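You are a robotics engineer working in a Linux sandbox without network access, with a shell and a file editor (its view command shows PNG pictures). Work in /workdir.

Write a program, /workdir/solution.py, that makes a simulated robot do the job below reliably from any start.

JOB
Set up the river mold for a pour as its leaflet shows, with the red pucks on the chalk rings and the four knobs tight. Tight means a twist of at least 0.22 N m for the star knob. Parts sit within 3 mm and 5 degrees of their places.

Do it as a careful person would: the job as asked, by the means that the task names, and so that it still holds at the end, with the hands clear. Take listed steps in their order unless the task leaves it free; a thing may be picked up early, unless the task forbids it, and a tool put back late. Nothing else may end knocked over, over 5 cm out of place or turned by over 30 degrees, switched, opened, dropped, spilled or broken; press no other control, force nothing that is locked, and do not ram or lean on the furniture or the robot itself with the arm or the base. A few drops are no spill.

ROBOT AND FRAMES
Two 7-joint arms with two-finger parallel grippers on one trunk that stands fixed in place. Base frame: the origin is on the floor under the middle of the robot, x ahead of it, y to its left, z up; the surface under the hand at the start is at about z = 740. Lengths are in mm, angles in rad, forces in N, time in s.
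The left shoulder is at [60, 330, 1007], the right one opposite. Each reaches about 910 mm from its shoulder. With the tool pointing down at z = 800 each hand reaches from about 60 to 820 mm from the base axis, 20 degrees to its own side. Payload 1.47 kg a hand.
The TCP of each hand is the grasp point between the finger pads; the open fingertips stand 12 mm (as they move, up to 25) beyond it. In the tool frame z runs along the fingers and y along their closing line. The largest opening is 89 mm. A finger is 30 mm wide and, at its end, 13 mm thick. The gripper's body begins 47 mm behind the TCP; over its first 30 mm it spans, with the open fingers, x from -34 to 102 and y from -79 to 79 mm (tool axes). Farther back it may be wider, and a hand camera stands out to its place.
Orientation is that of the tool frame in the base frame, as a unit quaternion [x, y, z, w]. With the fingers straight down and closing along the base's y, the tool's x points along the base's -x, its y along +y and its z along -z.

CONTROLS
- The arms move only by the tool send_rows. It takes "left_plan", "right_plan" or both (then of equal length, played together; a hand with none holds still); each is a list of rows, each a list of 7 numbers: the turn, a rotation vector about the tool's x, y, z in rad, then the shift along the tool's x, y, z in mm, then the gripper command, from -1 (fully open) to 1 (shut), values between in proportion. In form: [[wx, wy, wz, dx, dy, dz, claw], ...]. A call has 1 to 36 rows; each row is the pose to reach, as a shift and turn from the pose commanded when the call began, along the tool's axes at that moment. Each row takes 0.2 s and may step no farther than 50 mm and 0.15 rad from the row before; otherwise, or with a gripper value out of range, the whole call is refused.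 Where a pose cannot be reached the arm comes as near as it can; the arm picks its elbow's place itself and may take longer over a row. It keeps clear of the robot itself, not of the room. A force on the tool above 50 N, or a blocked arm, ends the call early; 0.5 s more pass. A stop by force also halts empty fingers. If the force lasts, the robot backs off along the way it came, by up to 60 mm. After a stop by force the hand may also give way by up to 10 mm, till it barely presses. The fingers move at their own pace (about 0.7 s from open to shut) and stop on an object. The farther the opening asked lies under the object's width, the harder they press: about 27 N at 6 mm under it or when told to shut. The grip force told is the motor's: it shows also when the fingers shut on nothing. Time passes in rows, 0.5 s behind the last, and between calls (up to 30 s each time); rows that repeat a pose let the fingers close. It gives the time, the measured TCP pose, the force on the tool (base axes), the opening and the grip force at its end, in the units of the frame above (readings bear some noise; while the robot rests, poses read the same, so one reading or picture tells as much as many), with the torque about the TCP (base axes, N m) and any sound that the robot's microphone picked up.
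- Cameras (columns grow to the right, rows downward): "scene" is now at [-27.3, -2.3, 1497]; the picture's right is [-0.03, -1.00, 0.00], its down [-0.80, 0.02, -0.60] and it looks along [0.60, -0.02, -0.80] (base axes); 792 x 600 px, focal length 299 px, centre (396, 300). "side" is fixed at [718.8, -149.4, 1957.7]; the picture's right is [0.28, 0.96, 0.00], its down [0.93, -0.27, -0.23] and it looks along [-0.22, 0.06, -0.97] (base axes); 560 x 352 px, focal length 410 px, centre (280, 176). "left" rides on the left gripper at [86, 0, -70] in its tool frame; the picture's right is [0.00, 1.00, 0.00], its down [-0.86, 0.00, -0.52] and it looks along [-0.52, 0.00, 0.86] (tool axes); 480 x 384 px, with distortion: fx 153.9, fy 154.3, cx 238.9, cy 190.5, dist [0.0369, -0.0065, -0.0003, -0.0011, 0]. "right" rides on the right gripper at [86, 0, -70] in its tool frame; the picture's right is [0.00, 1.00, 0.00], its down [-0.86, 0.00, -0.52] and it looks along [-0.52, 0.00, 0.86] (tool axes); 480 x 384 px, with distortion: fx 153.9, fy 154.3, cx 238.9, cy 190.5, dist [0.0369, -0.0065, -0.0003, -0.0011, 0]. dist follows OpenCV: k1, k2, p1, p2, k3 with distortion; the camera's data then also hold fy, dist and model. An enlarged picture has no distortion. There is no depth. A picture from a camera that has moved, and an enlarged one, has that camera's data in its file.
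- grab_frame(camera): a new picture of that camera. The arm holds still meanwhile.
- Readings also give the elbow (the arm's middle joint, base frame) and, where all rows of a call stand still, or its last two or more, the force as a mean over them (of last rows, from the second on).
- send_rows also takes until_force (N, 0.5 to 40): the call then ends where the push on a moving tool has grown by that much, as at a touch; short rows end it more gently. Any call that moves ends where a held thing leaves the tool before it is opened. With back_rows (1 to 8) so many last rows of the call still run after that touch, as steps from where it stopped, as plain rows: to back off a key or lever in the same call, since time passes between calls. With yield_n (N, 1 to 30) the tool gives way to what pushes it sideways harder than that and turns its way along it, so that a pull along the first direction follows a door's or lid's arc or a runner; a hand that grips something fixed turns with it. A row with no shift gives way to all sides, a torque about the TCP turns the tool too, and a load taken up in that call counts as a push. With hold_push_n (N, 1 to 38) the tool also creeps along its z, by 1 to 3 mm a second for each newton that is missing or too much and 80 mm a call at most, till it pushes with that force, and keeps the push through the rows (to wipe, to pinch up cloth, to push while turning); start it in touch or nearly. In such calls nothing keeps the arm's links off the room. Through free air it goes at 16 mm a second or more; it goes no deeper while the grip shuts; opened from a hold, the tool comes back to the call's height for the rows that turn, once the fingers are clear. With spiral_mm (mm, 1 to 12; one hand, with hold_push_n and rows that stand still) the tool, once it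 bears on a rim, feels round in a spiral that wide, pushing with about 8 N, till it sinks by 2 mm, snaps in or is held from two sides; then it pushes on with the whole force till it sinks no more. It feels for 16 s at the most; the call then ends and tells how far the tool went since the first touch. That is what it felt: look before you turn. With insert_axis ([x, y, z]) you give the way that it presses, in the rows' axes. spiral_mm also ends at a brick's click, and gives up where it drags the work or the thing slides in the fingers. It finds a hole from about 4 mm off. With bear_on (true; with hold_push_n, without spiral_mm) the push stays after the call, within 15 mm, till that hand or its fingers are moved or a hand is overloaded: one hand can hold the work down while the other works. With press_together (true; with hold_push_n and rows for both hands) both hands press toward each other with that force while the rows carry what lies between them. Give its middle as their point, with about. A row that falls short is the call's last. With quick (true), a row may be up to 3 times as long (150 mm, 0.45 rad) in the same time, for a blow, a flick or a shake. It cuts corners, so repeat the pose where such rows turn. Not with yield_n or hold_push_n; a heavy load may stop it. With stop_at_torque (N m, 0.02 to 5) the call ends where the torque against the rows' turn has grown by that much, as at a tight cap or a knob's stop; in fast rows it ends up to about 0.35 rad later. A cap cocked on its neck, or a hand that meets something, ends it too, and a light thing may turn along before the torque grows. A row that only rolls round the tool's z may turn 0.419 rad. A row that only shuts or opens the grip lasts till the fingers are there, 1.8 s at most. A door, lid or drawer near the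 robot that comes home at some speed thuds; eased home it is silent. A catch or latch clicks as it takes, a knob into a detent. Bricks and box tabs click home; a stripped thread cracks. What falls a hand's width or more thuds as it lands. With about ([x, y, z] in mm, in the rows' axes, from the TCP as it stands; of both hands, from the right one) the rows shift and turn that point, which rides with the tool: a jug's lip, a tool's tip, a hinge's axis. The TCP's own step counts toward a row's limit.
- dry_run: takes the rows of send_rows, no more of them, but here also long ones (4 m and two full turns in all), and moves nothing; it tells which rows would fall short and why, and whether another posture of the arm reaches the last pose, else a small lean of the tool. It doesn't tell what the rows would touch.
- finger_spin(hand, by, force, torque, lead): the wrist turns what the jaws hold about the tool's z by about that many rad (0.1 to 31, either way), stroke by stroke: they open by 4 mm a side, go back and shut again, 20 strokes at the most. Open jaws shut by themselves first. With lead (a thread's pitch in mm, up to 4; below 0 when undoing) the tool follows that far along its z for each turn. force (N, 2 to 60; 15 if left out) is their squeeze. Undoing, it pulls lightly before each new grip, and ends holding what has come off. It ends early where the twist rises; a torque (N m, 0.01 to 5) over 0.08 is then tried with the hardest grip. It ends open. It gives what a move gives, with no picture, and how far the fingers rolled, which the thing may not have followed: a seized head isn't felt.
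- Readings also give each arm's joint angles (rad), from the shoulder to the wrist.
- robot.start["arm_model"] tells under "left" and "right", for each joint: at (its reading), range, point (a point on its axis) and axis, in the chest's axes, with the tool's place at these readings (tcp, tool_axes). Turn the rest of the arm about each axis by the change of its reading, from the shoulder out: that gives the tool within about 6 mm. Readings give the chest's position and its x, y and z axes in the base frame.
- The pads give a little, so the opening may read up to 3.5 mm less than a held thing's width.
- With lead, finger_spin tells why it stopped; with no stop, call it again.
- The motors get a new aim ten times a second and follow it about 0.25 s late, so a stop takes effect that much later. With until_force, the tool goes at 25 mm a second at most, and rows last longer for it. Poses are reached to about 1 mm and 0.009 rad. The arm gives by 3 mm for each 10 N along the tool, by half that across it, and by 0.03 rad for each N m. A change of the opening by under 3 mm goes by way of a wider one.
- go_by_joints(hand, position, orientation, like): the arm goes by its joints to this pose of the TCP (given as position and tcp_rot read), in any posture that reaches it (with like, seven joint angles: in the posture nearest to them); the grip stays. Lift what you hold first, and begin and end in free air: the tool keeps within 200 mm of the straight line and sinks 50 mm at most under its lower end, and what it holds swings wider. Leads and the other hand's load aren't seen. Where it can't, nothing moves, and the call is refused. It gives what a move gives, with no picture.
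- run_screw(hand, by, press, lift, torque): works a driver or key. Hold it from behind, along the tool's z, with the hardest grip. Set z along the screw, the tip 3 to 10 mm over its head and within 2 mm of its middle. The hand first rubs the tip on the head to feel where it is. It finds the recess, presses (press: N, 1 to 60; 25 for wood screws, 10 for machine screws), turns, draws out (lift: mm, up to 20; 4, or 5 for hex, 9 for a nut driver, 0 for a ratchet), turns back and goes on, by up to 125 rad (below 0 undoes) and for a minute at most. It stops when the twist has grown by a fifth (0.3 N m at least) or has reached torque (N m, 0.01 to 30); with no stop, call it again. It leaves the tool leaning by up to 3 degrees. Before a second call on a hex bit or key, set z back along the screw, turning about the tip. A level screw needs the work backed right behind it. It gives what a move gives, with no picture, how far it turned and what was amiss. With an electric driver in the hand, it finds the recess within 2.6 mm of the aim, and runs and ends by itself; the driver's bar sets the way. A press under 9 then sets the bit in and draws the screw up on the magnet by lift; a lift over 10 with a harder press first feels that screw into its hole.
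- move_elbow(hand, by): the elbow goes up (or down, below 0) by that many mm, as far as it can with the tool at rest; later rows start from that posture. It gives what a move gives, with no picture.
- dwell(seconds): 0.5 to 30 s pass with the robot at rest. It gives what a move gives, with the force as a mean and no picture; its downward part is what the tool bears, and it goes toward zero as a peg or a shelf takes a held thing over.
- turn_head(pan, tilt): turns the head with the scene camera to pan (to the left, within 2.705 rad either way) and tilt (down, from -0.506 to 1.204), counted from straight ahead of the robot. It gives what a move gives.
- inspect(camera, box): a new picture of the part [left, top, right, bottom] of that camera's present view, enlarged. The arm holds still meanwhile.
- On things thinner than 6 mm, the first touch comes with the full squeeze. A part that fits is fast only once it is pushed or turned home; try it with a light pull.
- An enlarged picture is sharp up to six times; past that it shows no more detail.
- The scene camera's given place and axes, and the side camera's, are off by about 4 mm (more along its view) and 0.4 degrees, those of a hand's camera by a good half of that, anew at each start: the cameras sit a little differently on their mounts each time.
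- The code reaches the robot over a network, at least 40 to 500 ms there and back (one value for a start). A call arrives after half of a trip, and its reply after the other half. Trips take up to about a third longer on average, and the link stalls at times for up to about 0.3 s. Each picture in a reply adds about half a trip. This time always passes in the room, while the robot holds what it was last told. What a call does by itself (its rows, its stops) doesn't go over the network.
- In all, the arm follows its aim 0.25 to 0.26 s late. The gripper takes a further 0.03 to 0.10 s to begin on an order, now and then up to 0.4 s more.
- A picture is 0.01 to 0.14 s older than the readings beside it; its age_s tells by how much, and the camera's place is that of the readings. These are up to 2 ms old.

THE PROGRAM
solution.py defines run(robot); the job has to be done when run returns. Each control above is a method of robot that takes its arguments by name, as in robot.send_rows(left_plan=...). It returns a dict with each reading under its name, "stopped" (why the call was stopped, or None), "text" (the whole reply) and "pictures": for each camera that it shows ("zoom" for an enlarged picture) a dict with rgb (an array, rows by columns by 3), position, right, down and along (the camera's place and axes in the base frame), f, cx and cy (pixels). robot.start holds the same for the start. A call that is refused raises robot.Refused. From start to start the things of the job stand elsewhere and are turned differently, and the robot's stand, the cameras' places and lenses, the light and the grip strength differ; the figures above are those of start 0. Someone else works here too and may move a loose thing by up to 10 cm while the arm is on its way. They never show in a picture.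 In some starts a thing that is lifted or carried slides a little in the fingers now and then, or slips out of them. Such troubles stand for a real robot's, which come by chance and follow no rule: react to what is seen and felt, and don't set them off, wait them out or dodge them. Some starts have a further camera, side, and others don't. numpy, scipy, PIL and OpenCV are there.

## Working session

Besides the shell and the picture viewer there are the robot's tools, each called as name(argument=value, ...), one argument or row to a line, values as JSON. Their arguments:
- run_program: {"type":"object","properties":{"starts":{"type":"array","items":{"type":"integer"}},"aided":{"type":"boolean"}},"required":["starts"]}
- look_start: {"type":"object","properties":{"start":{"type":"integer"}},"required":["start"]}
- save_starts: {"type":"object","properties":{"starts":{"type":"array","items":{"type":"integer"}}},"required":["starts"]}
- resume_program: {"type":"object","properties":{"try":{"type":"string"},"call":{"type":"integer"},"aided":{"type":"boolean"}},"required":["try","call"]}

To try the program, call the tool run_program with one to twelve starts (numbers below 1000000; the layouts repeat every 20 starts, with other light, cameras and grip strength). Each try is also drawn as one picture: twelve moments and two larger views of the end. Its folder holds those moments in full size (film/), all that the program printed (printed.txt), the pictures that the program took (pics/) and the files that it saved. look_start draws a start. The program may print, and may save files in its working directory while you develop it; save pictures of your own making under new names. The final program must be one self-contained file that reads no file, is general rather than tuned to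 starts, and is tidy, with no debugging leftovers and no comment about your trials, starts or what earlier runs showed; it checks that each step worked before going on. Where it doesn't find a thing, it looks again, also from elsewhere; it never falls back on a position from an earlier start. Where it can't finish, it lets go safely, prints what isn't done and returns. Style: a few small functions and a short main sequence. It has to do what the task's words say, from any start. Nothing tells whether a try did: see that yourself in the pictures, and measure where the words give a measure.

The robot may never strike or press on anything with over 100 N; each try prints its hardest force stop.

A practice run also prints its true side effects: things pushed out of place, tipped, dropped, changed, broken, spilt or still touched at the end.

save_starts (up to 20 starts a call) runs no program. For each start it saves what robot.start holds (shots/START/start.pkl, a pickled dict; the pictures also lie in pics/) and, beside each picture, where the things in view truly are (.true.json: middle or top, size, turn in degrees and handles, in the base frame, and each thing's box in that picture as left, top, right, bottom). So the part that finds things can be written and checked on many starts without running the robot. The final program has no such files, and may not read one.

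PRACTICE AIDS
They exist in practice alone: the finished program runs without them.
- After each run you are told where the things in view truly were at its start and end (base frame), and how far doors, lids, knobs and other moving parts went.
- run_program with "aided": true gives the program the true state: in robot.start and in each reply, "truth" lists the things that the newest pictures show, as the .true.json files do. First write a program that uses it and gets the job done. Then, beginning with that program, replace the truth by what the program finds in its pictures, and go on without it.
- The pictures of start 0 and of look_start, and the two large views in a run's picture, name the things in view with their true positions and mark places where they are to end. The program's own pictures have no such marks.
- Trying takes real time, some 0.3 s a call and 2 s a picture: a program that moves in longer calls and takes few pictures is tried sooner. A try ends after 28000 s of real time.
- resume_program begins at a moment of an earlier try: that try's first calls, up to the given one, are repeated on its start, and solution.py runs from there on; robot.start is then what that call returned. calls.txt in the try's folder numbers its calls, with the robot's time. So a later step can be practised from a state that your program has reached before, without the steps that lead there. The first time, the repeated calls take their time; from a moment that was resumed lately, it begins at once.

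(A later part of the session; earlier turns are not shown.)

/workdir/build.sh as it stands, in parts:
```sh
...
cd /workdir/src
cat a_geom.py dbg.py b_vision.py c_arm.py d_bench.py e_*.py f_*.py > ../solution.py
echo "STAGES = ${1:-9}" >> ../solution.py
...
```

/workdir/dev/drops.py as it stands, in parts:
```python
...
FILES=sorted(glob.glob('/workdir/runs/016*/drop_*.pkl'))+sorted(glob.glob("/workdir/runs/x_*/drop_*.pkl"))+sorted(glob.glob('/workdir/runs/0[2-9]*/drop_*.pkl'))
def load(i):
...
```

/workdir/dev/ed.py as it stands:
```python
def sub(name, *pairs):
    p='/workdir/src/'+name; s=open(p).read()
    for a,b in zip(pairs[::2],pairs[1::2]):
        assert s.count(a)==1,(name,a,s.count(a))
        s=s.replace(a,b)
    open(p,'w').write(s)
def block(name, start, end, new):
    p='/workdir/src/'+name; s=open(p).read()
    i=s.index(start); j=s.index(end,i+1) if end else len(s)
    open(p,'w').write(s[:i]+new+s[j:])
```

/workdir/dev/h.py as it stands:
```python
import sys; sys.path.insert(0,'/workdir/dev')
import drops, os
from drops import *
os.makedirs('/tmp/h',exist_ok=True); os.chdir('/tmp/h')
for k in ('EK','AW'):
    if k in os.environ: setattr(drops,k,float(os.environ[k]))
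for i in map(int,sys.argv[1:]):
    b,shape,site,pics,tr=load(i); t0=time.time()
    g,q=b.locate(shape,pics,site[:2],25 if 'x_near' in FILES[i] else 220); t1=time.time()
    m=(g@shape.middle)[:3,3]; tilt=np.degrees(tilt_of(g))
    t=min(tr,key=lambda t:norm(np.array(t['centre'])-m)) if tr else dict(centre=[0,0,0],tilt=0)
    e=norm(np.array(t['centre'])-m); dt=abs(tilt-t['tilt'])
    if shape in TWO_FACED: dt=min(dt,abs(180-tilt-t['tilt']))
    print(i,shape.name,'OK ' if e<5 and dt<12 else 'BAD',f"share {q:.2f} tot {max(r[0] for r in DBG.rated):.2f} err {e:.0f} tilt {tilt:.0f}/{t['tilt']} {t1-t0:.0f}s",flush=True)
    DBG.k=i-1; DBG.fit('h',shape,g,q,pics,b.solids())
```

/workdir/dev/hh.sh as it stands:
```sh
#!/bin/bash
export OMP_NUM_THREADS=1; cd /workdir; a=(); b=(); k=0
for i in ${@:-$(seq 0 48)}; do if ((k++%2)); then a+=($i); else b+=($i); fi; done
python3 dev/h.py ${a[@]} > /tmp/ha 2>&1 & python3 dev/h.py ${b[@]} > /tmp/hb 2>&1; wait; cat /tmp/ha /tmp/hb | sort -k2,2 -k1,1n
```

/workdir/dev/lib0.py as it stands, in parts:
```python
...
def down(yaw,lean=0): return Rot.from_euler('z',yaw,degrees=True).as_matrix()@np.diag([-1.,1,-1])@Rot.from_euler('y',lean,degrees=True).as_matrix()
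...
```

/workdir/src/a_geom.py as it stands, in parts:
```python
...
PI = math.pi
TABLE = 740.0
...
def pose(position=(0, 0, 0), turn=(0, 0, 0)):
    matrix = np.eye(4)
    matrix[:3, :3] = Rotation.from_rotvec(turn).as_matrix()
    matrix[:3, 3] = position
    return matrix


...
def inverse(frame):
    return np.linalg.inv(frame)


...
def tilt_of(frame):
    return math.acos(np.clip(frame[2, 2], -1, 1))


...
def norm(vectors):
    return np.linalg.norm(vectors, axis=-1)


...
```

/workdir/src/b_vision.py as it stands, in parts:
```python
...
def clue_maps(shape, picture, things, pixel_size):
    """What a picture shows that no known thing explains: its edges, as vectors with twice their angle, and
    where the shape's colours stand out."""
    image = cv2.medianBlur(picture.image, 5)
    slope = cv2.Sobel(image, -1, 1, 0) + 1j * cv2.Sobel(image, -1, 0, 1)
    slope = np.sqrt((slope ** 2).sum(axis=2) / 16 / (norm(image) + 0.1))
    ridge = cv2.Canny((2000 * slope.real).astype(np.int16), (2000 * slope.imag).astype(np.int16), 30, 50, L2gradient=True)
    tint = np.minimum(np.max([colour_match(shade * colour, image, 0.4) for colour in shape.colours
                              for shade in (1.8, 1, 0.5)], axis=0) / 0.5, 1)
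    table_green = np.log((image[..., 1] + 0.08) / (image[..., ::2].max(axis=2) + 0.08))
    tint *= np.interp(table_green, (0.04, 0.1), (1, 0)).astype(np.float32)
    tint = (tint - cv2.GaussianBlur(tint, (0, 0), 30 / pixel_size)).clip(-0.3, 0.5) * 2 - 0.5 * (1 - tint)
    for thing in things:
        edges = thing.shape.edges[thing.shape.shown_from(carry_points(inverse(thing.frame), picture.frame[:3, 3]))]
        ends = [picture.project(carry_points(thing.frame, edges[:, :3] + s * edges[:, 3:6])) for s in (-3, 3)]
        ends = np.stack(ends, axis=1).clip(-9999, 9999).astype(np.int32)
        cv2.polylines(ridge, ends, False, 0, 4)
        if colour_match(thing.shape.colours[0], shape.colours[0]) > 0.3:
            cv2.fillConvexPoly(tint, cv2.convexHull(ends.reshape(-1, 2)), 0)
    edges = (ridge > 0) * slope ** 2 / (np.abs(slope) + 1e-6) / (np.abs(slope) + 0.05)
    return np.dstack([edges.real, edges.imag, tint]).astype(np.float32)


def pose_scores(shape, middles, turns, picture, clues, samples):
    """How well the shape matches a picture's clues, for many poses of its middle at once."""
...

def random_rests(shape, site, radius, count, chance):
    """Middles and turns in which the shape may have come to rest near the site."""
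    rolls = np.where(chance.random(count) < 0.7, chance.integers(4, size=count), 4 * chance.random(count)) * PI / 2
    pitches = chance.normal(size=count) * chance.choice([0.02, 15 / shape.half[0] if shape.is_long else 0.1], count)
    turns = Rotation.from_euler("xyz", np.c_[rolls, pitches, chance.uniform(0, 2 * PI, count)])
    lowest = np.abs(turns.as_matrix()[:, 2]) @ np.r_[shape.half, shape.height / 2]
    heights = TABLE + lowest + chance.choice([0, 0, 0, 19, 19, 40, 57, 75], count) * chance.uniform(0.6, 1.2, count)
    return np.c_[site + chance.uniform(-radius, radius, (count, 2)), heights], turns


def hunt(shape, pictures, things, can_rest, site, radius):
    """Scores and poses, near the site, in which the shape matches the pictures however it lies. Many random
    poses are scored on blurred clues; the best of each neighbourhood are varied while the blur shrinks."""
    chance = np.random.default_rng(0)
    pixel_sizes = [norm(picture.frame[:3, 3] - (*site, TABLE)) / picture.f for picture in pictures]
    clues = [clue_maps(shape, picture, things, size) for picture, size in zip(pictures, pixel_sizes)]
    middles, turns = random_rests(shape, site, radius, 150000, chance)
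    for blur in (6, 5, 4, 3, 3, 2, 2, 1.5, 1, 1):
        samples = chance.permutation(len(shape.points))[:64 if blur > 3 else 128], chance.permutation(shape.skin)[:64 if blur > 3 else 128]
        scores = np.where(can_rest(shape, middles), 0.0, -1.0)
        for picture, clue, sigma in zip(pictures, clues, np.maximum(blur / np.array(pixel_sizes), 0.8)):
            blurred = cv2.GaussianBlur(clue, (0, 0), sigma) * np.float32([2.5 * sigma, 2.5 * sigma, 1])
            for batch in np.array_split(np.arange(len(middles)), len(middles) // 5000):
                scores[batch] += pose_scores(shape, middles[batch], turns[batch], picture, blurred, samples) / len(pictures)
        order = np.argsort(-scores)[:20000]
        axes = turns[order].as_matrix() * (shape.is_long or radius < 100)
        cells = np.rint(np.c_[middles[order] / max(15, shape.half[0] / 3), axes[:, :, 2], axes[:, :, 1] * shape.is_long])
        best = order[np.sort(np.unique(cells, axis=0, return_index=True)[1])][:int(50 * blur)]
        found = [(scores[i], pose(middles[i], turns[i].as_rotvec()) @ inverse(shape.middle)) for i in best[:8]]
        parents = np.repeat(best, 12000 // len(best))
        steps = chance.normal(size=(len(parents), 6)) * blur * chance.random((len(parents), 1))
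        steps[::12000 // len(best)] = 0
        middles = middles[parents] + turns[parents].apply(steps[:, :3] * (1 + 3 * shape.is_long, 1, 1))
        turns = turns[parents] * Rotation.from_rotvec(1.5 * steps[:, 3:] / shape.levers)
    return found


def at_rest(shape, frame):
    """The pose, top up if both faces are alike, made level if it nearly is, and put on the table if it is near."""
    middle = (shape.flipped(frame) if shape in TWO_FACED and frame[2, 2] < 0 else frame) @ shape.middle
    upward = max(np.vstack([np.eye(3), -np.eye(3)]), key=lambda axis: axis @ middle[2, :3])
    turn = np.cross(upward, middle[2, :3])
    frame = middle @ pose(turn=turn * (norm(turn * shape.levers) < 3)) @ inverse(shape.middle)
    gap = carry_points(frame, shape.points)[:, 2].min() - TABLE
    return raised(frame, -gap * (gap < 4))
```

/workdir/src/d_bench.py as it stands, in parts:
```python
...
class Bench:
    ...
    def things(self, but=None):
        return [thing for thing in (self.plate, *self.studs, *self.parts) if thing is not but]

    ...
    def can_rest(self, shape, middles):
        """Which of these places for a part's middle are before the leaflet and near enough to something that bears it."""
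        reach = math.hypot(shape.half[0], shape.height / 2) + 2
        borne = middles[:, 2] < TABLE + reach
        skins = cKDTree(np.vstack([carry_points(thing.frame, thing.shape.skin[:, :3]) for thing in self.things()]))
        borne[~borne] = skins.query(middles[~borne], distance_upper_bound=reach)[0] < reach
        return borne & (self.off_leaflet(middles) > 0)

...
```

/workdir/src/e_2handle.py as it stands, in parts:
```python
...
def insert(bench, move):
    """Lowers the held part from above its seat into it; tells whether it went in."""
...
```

View /workdir/dev/a.png

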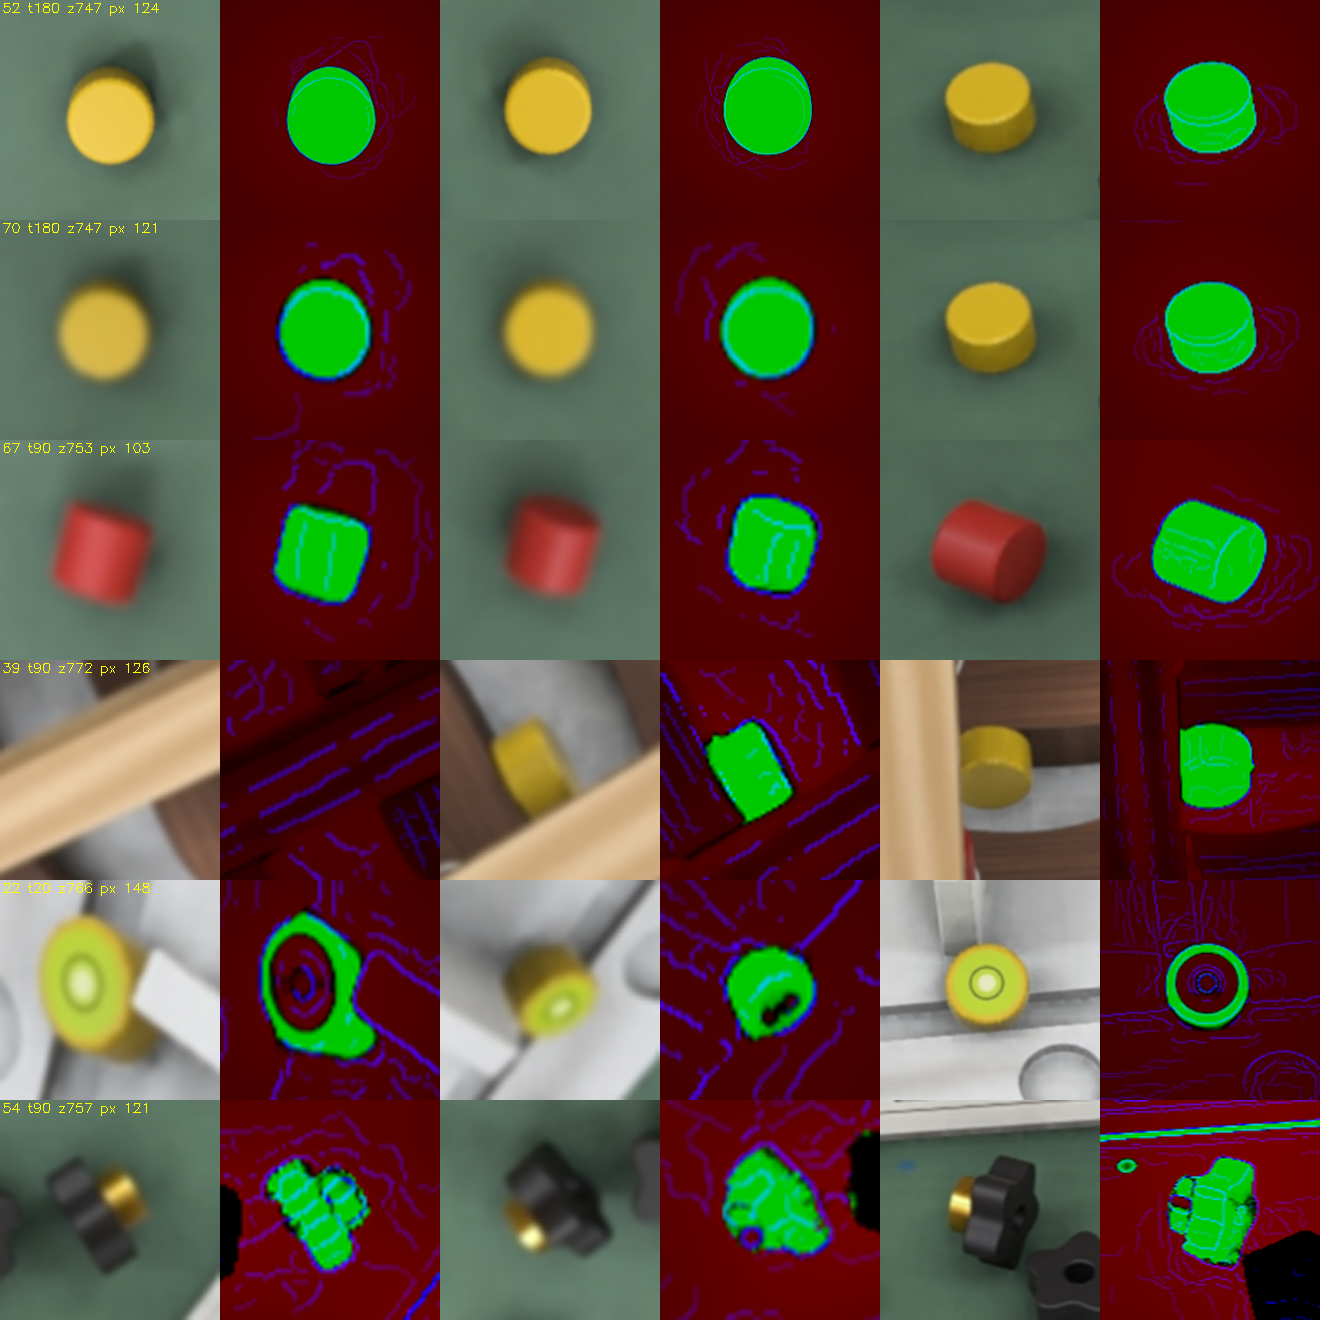

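```bash
cd /workdir; cat > dev/kt2.py <<'EOF'
import sys; sys.path.insert(0,'/workdir/dev')
from drops import *
for i in map(int,sys.argv[1:]):
    b,shape,site,pics,tr=load(i)
    t=min(tr,key=lambda t:norm(np.array(t['centre'][:2])-site[:2])); print(t)
    clues=[clue_maps(shape,p,b.things(),norm(p.frame[:3,3]-(*site[:2],TABLE))/p.f) for p in pics]
    ch=np.random.default_rng(0); n=20000
    samples=np.arange(len(shape.points)),shape.skin[::3]
    for tilt in (t['tilt'],None):
      turns=Rotation.from_euler('zxz',np.c_[ch.uniform(0,7,n),np.full(n,np.radians(tilt)) if tilt is not None else ch.uniform(0,PI,n),ch.uniform(0,7,n)]); mids=np.array(t['centre'])+ch.normal(size=(n,3))*(2,2,2)
      for blur in (6,3,2,1):
        sc=[]
        for p,c in zip(pics,clues):
            sg=max(blur/(norm(p.frame[:3,3]-(*site[:2],TABLE))/p.f),0.8)
            sc.append(pose_scores(shape,mids,turns,p,cv2.GaussianBlur(c,(0,0),sg)*np.float32([2.5*sg,2.5*sg,1]),samples))
        s=np.mean(sc,0); k=s.argmax(); print(tilt,blur,s[k].round(2),np.array([x[k] for x in sc]),mids[k],np.degrees(np.arccos(turns[k].as_matrix()[2,2])).round())
    print([(round(s,2),(f@shape.middle)[:3,3].round(),round(np.degrees(tilt_of(f)))) for s,f in hunt(shape,pics,b.things(),b.can_rest,site[:2],25 if 'near' in FILES[i] else 220)])
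EOF
python3 dev/kt2.py 52 67 | sed 's/np.float64//g; s/array//g'
```

```text
{'name': 'bubble level', 'centre': [676, 107, 747], 'tilt': 180}
180 6 0.97 [1.   1.01 0.91] [675.54 106.33 748.52] 180.0
180 3 1.14 [1.13 1.14 1.14] [676.1  105.9  747.43] nan
180 2 1.18 [1.17 1.18 1.19] [676.1  105.9  747.43] nan
180 1 1.2 [1.2  1.2  1.19] [675.69 105.8  747.89] 180.0
None 6 0.97 [0.99 1.   0.93] [676.15 105.51 748.59] 139.0
None 3 1.13 [1.13 1.14 1.13] [675.4  105.6  748.13] 179.0
None 2 1.18 [1.17 1.18 1.18] [675.4  105.6  748.13] 179.0
None 1 1.18 [1.19 1.19 1.17] [675.4  105.6  748.13] 179.0
[((1.14), ([676., 106., 748.]), 146), ((1.14), ([676., 105., 748.]), 149), ((1.13), ([676., 106., 749.]), 123), ((1.12), ([676., 106., 748.]), 120), ((1.12), ([676., 106., 748.]), 124), ((1.1), ([676., 106., 748.]), 133), ((1.09), ([676., 106., 748.]), 120), ((1.09), ([676., 106., 748.]), 120)]
{'name': 'hold-down puck', 'centre': [491.0, 266.0, 753.0], 'size': [26.0, 26.0, 22.0], 'yaw': 152.0, 'tilt': 90, 'foot_top_z': [739.0, 767.0]}
90 6 0.74 [0.62 0.76 0.85] [488.98 265.54 755.13] 90.0
90 3 0.97 [0.84 0.99 1.07] [488.71 265.03 754.76] 90.0
90 2 1.01 [0.86 1.02 1.14] [488.71 265.03 754.76] 90.0
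90 1 0.96 [0.75 0.96 1.17] [488.71 265.03 754.76] 90.0
None 6 0.8 [0.79 0.8  0.82] [489.85 264.96 754.15] 24.0
None 3 0.93 [0.85 0.96 0.99] [489.85 264.96 754.15] 24.0
None 2 0.94 [0.78 0.99 1.06] [489.27 264.35 754.37] 95.0
None 1 0.86 [0.78 0.84 0.97] [489.49 264.89 753.61] 77.0
[((0.84), ([489., 266., 752.]), 2), ((0.81), ([489., 264., 758.]), 12), ((0.77), ([487., 265., 758.]), 19), ((0.76), ([487., 264., 757.]), 18), ((0.74), ([488., 262., 758.]), 13), ((0.71), ([488., 262., 757.]), 15), ((0.7), ([487., 262., 758.]), 14), ((0.68), ([487., 262., 757.]), 13)]/workdir/dev/kt2.py:16: RuntimeWarning: invalid value encountered in arccos
  s=np.mean(sc,0); k=s.argmax(); print(tilt,blur,s[k].round(2),np.array([x[k] for x in sc]),mids[k],np.degrees(np.arccos(turns[k].as_matrix()[2,2])).round())
```

```bash
cd /workdir; cat > /tmp/e.py <<'EOF'
import sys; sys.path.insert(0,'/workdir/dev')
from ed import *
block('b_vision.py','def hunt(','def at_rest','''def best_apart(shape, scores, middles, turns, by_turn):
    """The indices of the poses, best first, that are the best of their neighbourhood."""
    order = np.argsort(-scores)[:20000]
    axes = turns[order].as_matrix() * by_turn
    cells = np.rint(np.c_[middles[order] / max(15, shape.half[0] / 3), axes[:, :, 2], axes[:, :, 1] * shape.is_long])
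    return order[np.sort(np.unique(cells, axis=0, return_index=True)[1])]


def varied(shape, middles, turns, size, chance):
    """Many poses near the given ones, and these too. Some copies of a small part get a new turn altogether."""
    parents = np.arange(12000) % len(middles)
    is_copy = np.arange(12000) >= len(middles)
    steps = chance.normal(size=(12000, 6)) * (size * chance.random(12000) * is_copy)[:, None]
    middles = middles[parents] + turns[parents].apply(steps[:, :3] * (1 + 3 * shape.is_long, 1, 1))
    turns = turns[parents] * Rotation.from_rotvec(1.5 * steps[:, 3:] / shape.levers)
    anew = is_copy & (chance.random(12000) < 0.4 * (not shape.is_long))
    return middles, Rotation.from_quat(np.where(anew[:, None], resting_turns(shape, 12000, chance).as_quat(), turns.as_quat()))


def hunt(shape, pictures, things, can_rest, site, radius):
    """Scores and poses, near the site, in which the shape matches the pictures however it lies. Many random
    poses are scored on blurred clues; the best are varied while the blur shrinks."""
    chance = np.random.default_rng(0)
    pixel_sizes = [norm(picture.frame[:3, 3] - (*site, TABLE)) / picture.f for picture in pictures]
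    clues = [clue_maps(shape, picture, things, size) for picture, size in zip(pictures, pixel_sizes)]
    middles, turns = random_rests(shape, site, radius, 150000, chance)
    for blur in np.array([6, 5, 4, 3, 3, 2, 2, 1.5, 1, 1]) ** (1 if shape.is_long else 0.8):
        count = 64 if blur > 3 else 128
        samples = chance.permutation(len(shape.points))[:count], chance.permutation(shape.skin)[:count]
        scores = np.where(can_rest(shape, middles), 0.0, -1.0)
        for picture, clue, sigma in zip(pictures, clues, np.maximum(blur / np.array(pixel_sizes), 0.8)):
            blurred = cv2.GaussianBlur(clue, (0, 0), sigma) * np.float32([2.5 * sigma, 2.5 * sigma, 1])
            for batch in np.array_split(np.arange(len(middles)), len(middles) // 5000):
                scores[batch] += pose_scores(shape, middles[batch], turns[batch], picture, blurred, samples) / len(pictures)
        best = best_apart(shape, scores, middles, turns, shape.is_long or radius < 100 or blur < 2)[:int(50 * blur)]
        found = [(scores[i], pose(middles[i], turns[i].as_rotvec()) @ inverse(shape.middle)) for i in best[:8]]
        middles, turns = varied(shape, middles[best], turns[best], blur, chance)
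    return found


''')
block('b_vision.py','def random_rests(','def best_apart','''def resting_turns(shape, count, chance):
    """Random turns, most of them with a face or a side down."""
    rolls = np.where(chance.random(count) < 0.7, chance.integers(4, size=count), 4 * chance.random(count)) * PI / 2
    pitches = chance.normal(size=count) * chance.choice([0.02, 15 / shape.half[0] if shape.is_long else 0.1], count)
    return Rotation.from_euler("xyz", np.c_[rolls, pitches, chance.uniform(0, 2 * PI, count)])


def random_rests(shape, site, radius, count, chance):
    """Middles and turns in which the shape may have come to rest near the site."""
    turns = resting_turns(shape, count, chance)
    lowest = np.abs(turns.as_matrix()[:, 2]) @ np.r_[shape.half, shape.height / 2]
    heights = TABLE + lowest + chance.choice([0, 0, 0, 19, 19, 40, 57, 75], count) * chance.uniform(0.6, 1.2, count)
    return np.c_[site + chance.uniform(-radius, radius, (count, 2)), heights], turns


''')
sub('b_vision.py',
'''    table_green = np.log((image[..., 1] + 0.08) / (image[..., ::2].max(axis=2) + 0.08))
    tint *= np.interp(table_green, (0.04, 0.1), (1, 0)).astype(np.float32)
''','''    red, green, blue = np.moveaxis(np.log(image + 0.08), -1, 0)
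    is_table = np.minimum(green - np.maximum(red, blue), 0.3 - np.abs(red - blue))
    tint *= np.interp(is_table, (0.04, 0.1), (1, 0)).astype(np.float32)
''')
EOF
python3 /tmp/e.py; ./build.sh; dev/hh.sh 52 70 67 39 22 54 57 59 50 51 33 60 4 11
```

```text
1720 ../solution.py
4 knob OK  share 0.97 tot 0.97 err 2 tilt 43/43 13s
11 knob OK  share 0.95 tot 0.95 err 1 tilt 91/90 13s
33 knob BAD share 0.56 tot 0.56 err 30 tilt 90/90 14s
50 knob OK  share 0.78 tot 0.78 err 1 tilt 89/90 13s
51 knob BAD share 0.60 tot 0.60 err 25 tilt 105/90 13s
54 knob OK  share 0.87 tot 0.87 err 1 tilt 89/90 14s
57 knob OK  share 0.88 tot 0.88 err 2 tilt 90/90 14s
59 knob OK  share 0.90 tot 0.90 err 0 tilt 89/90 14s
60 knob OK  share 0.94 tot 0.94 err 1 tilt 0/0 14s
22 level OK  share 0.99 tot 0.99 err 2 tilt 27/20 14s
39 level BAD share 1.01 tot 1.01 err 9 tilt 90/90 13s
52 level OK  share 1.12 tot 1.12 err 1 tilt 180/180 13s
70 level OK  share 1.26 tot 1.26 err 2 tilt 180/180 14s
67 puck OK  share 1.33 tot 1.33 err 2 tilt 90/90 14s
```

```bash
cd /workdir; (nohup dev/hh.sh $(seq 0 84) > /tmp/hh_all.txt 2>&1 &) ; sleep 5
```

```text
(no output)
```

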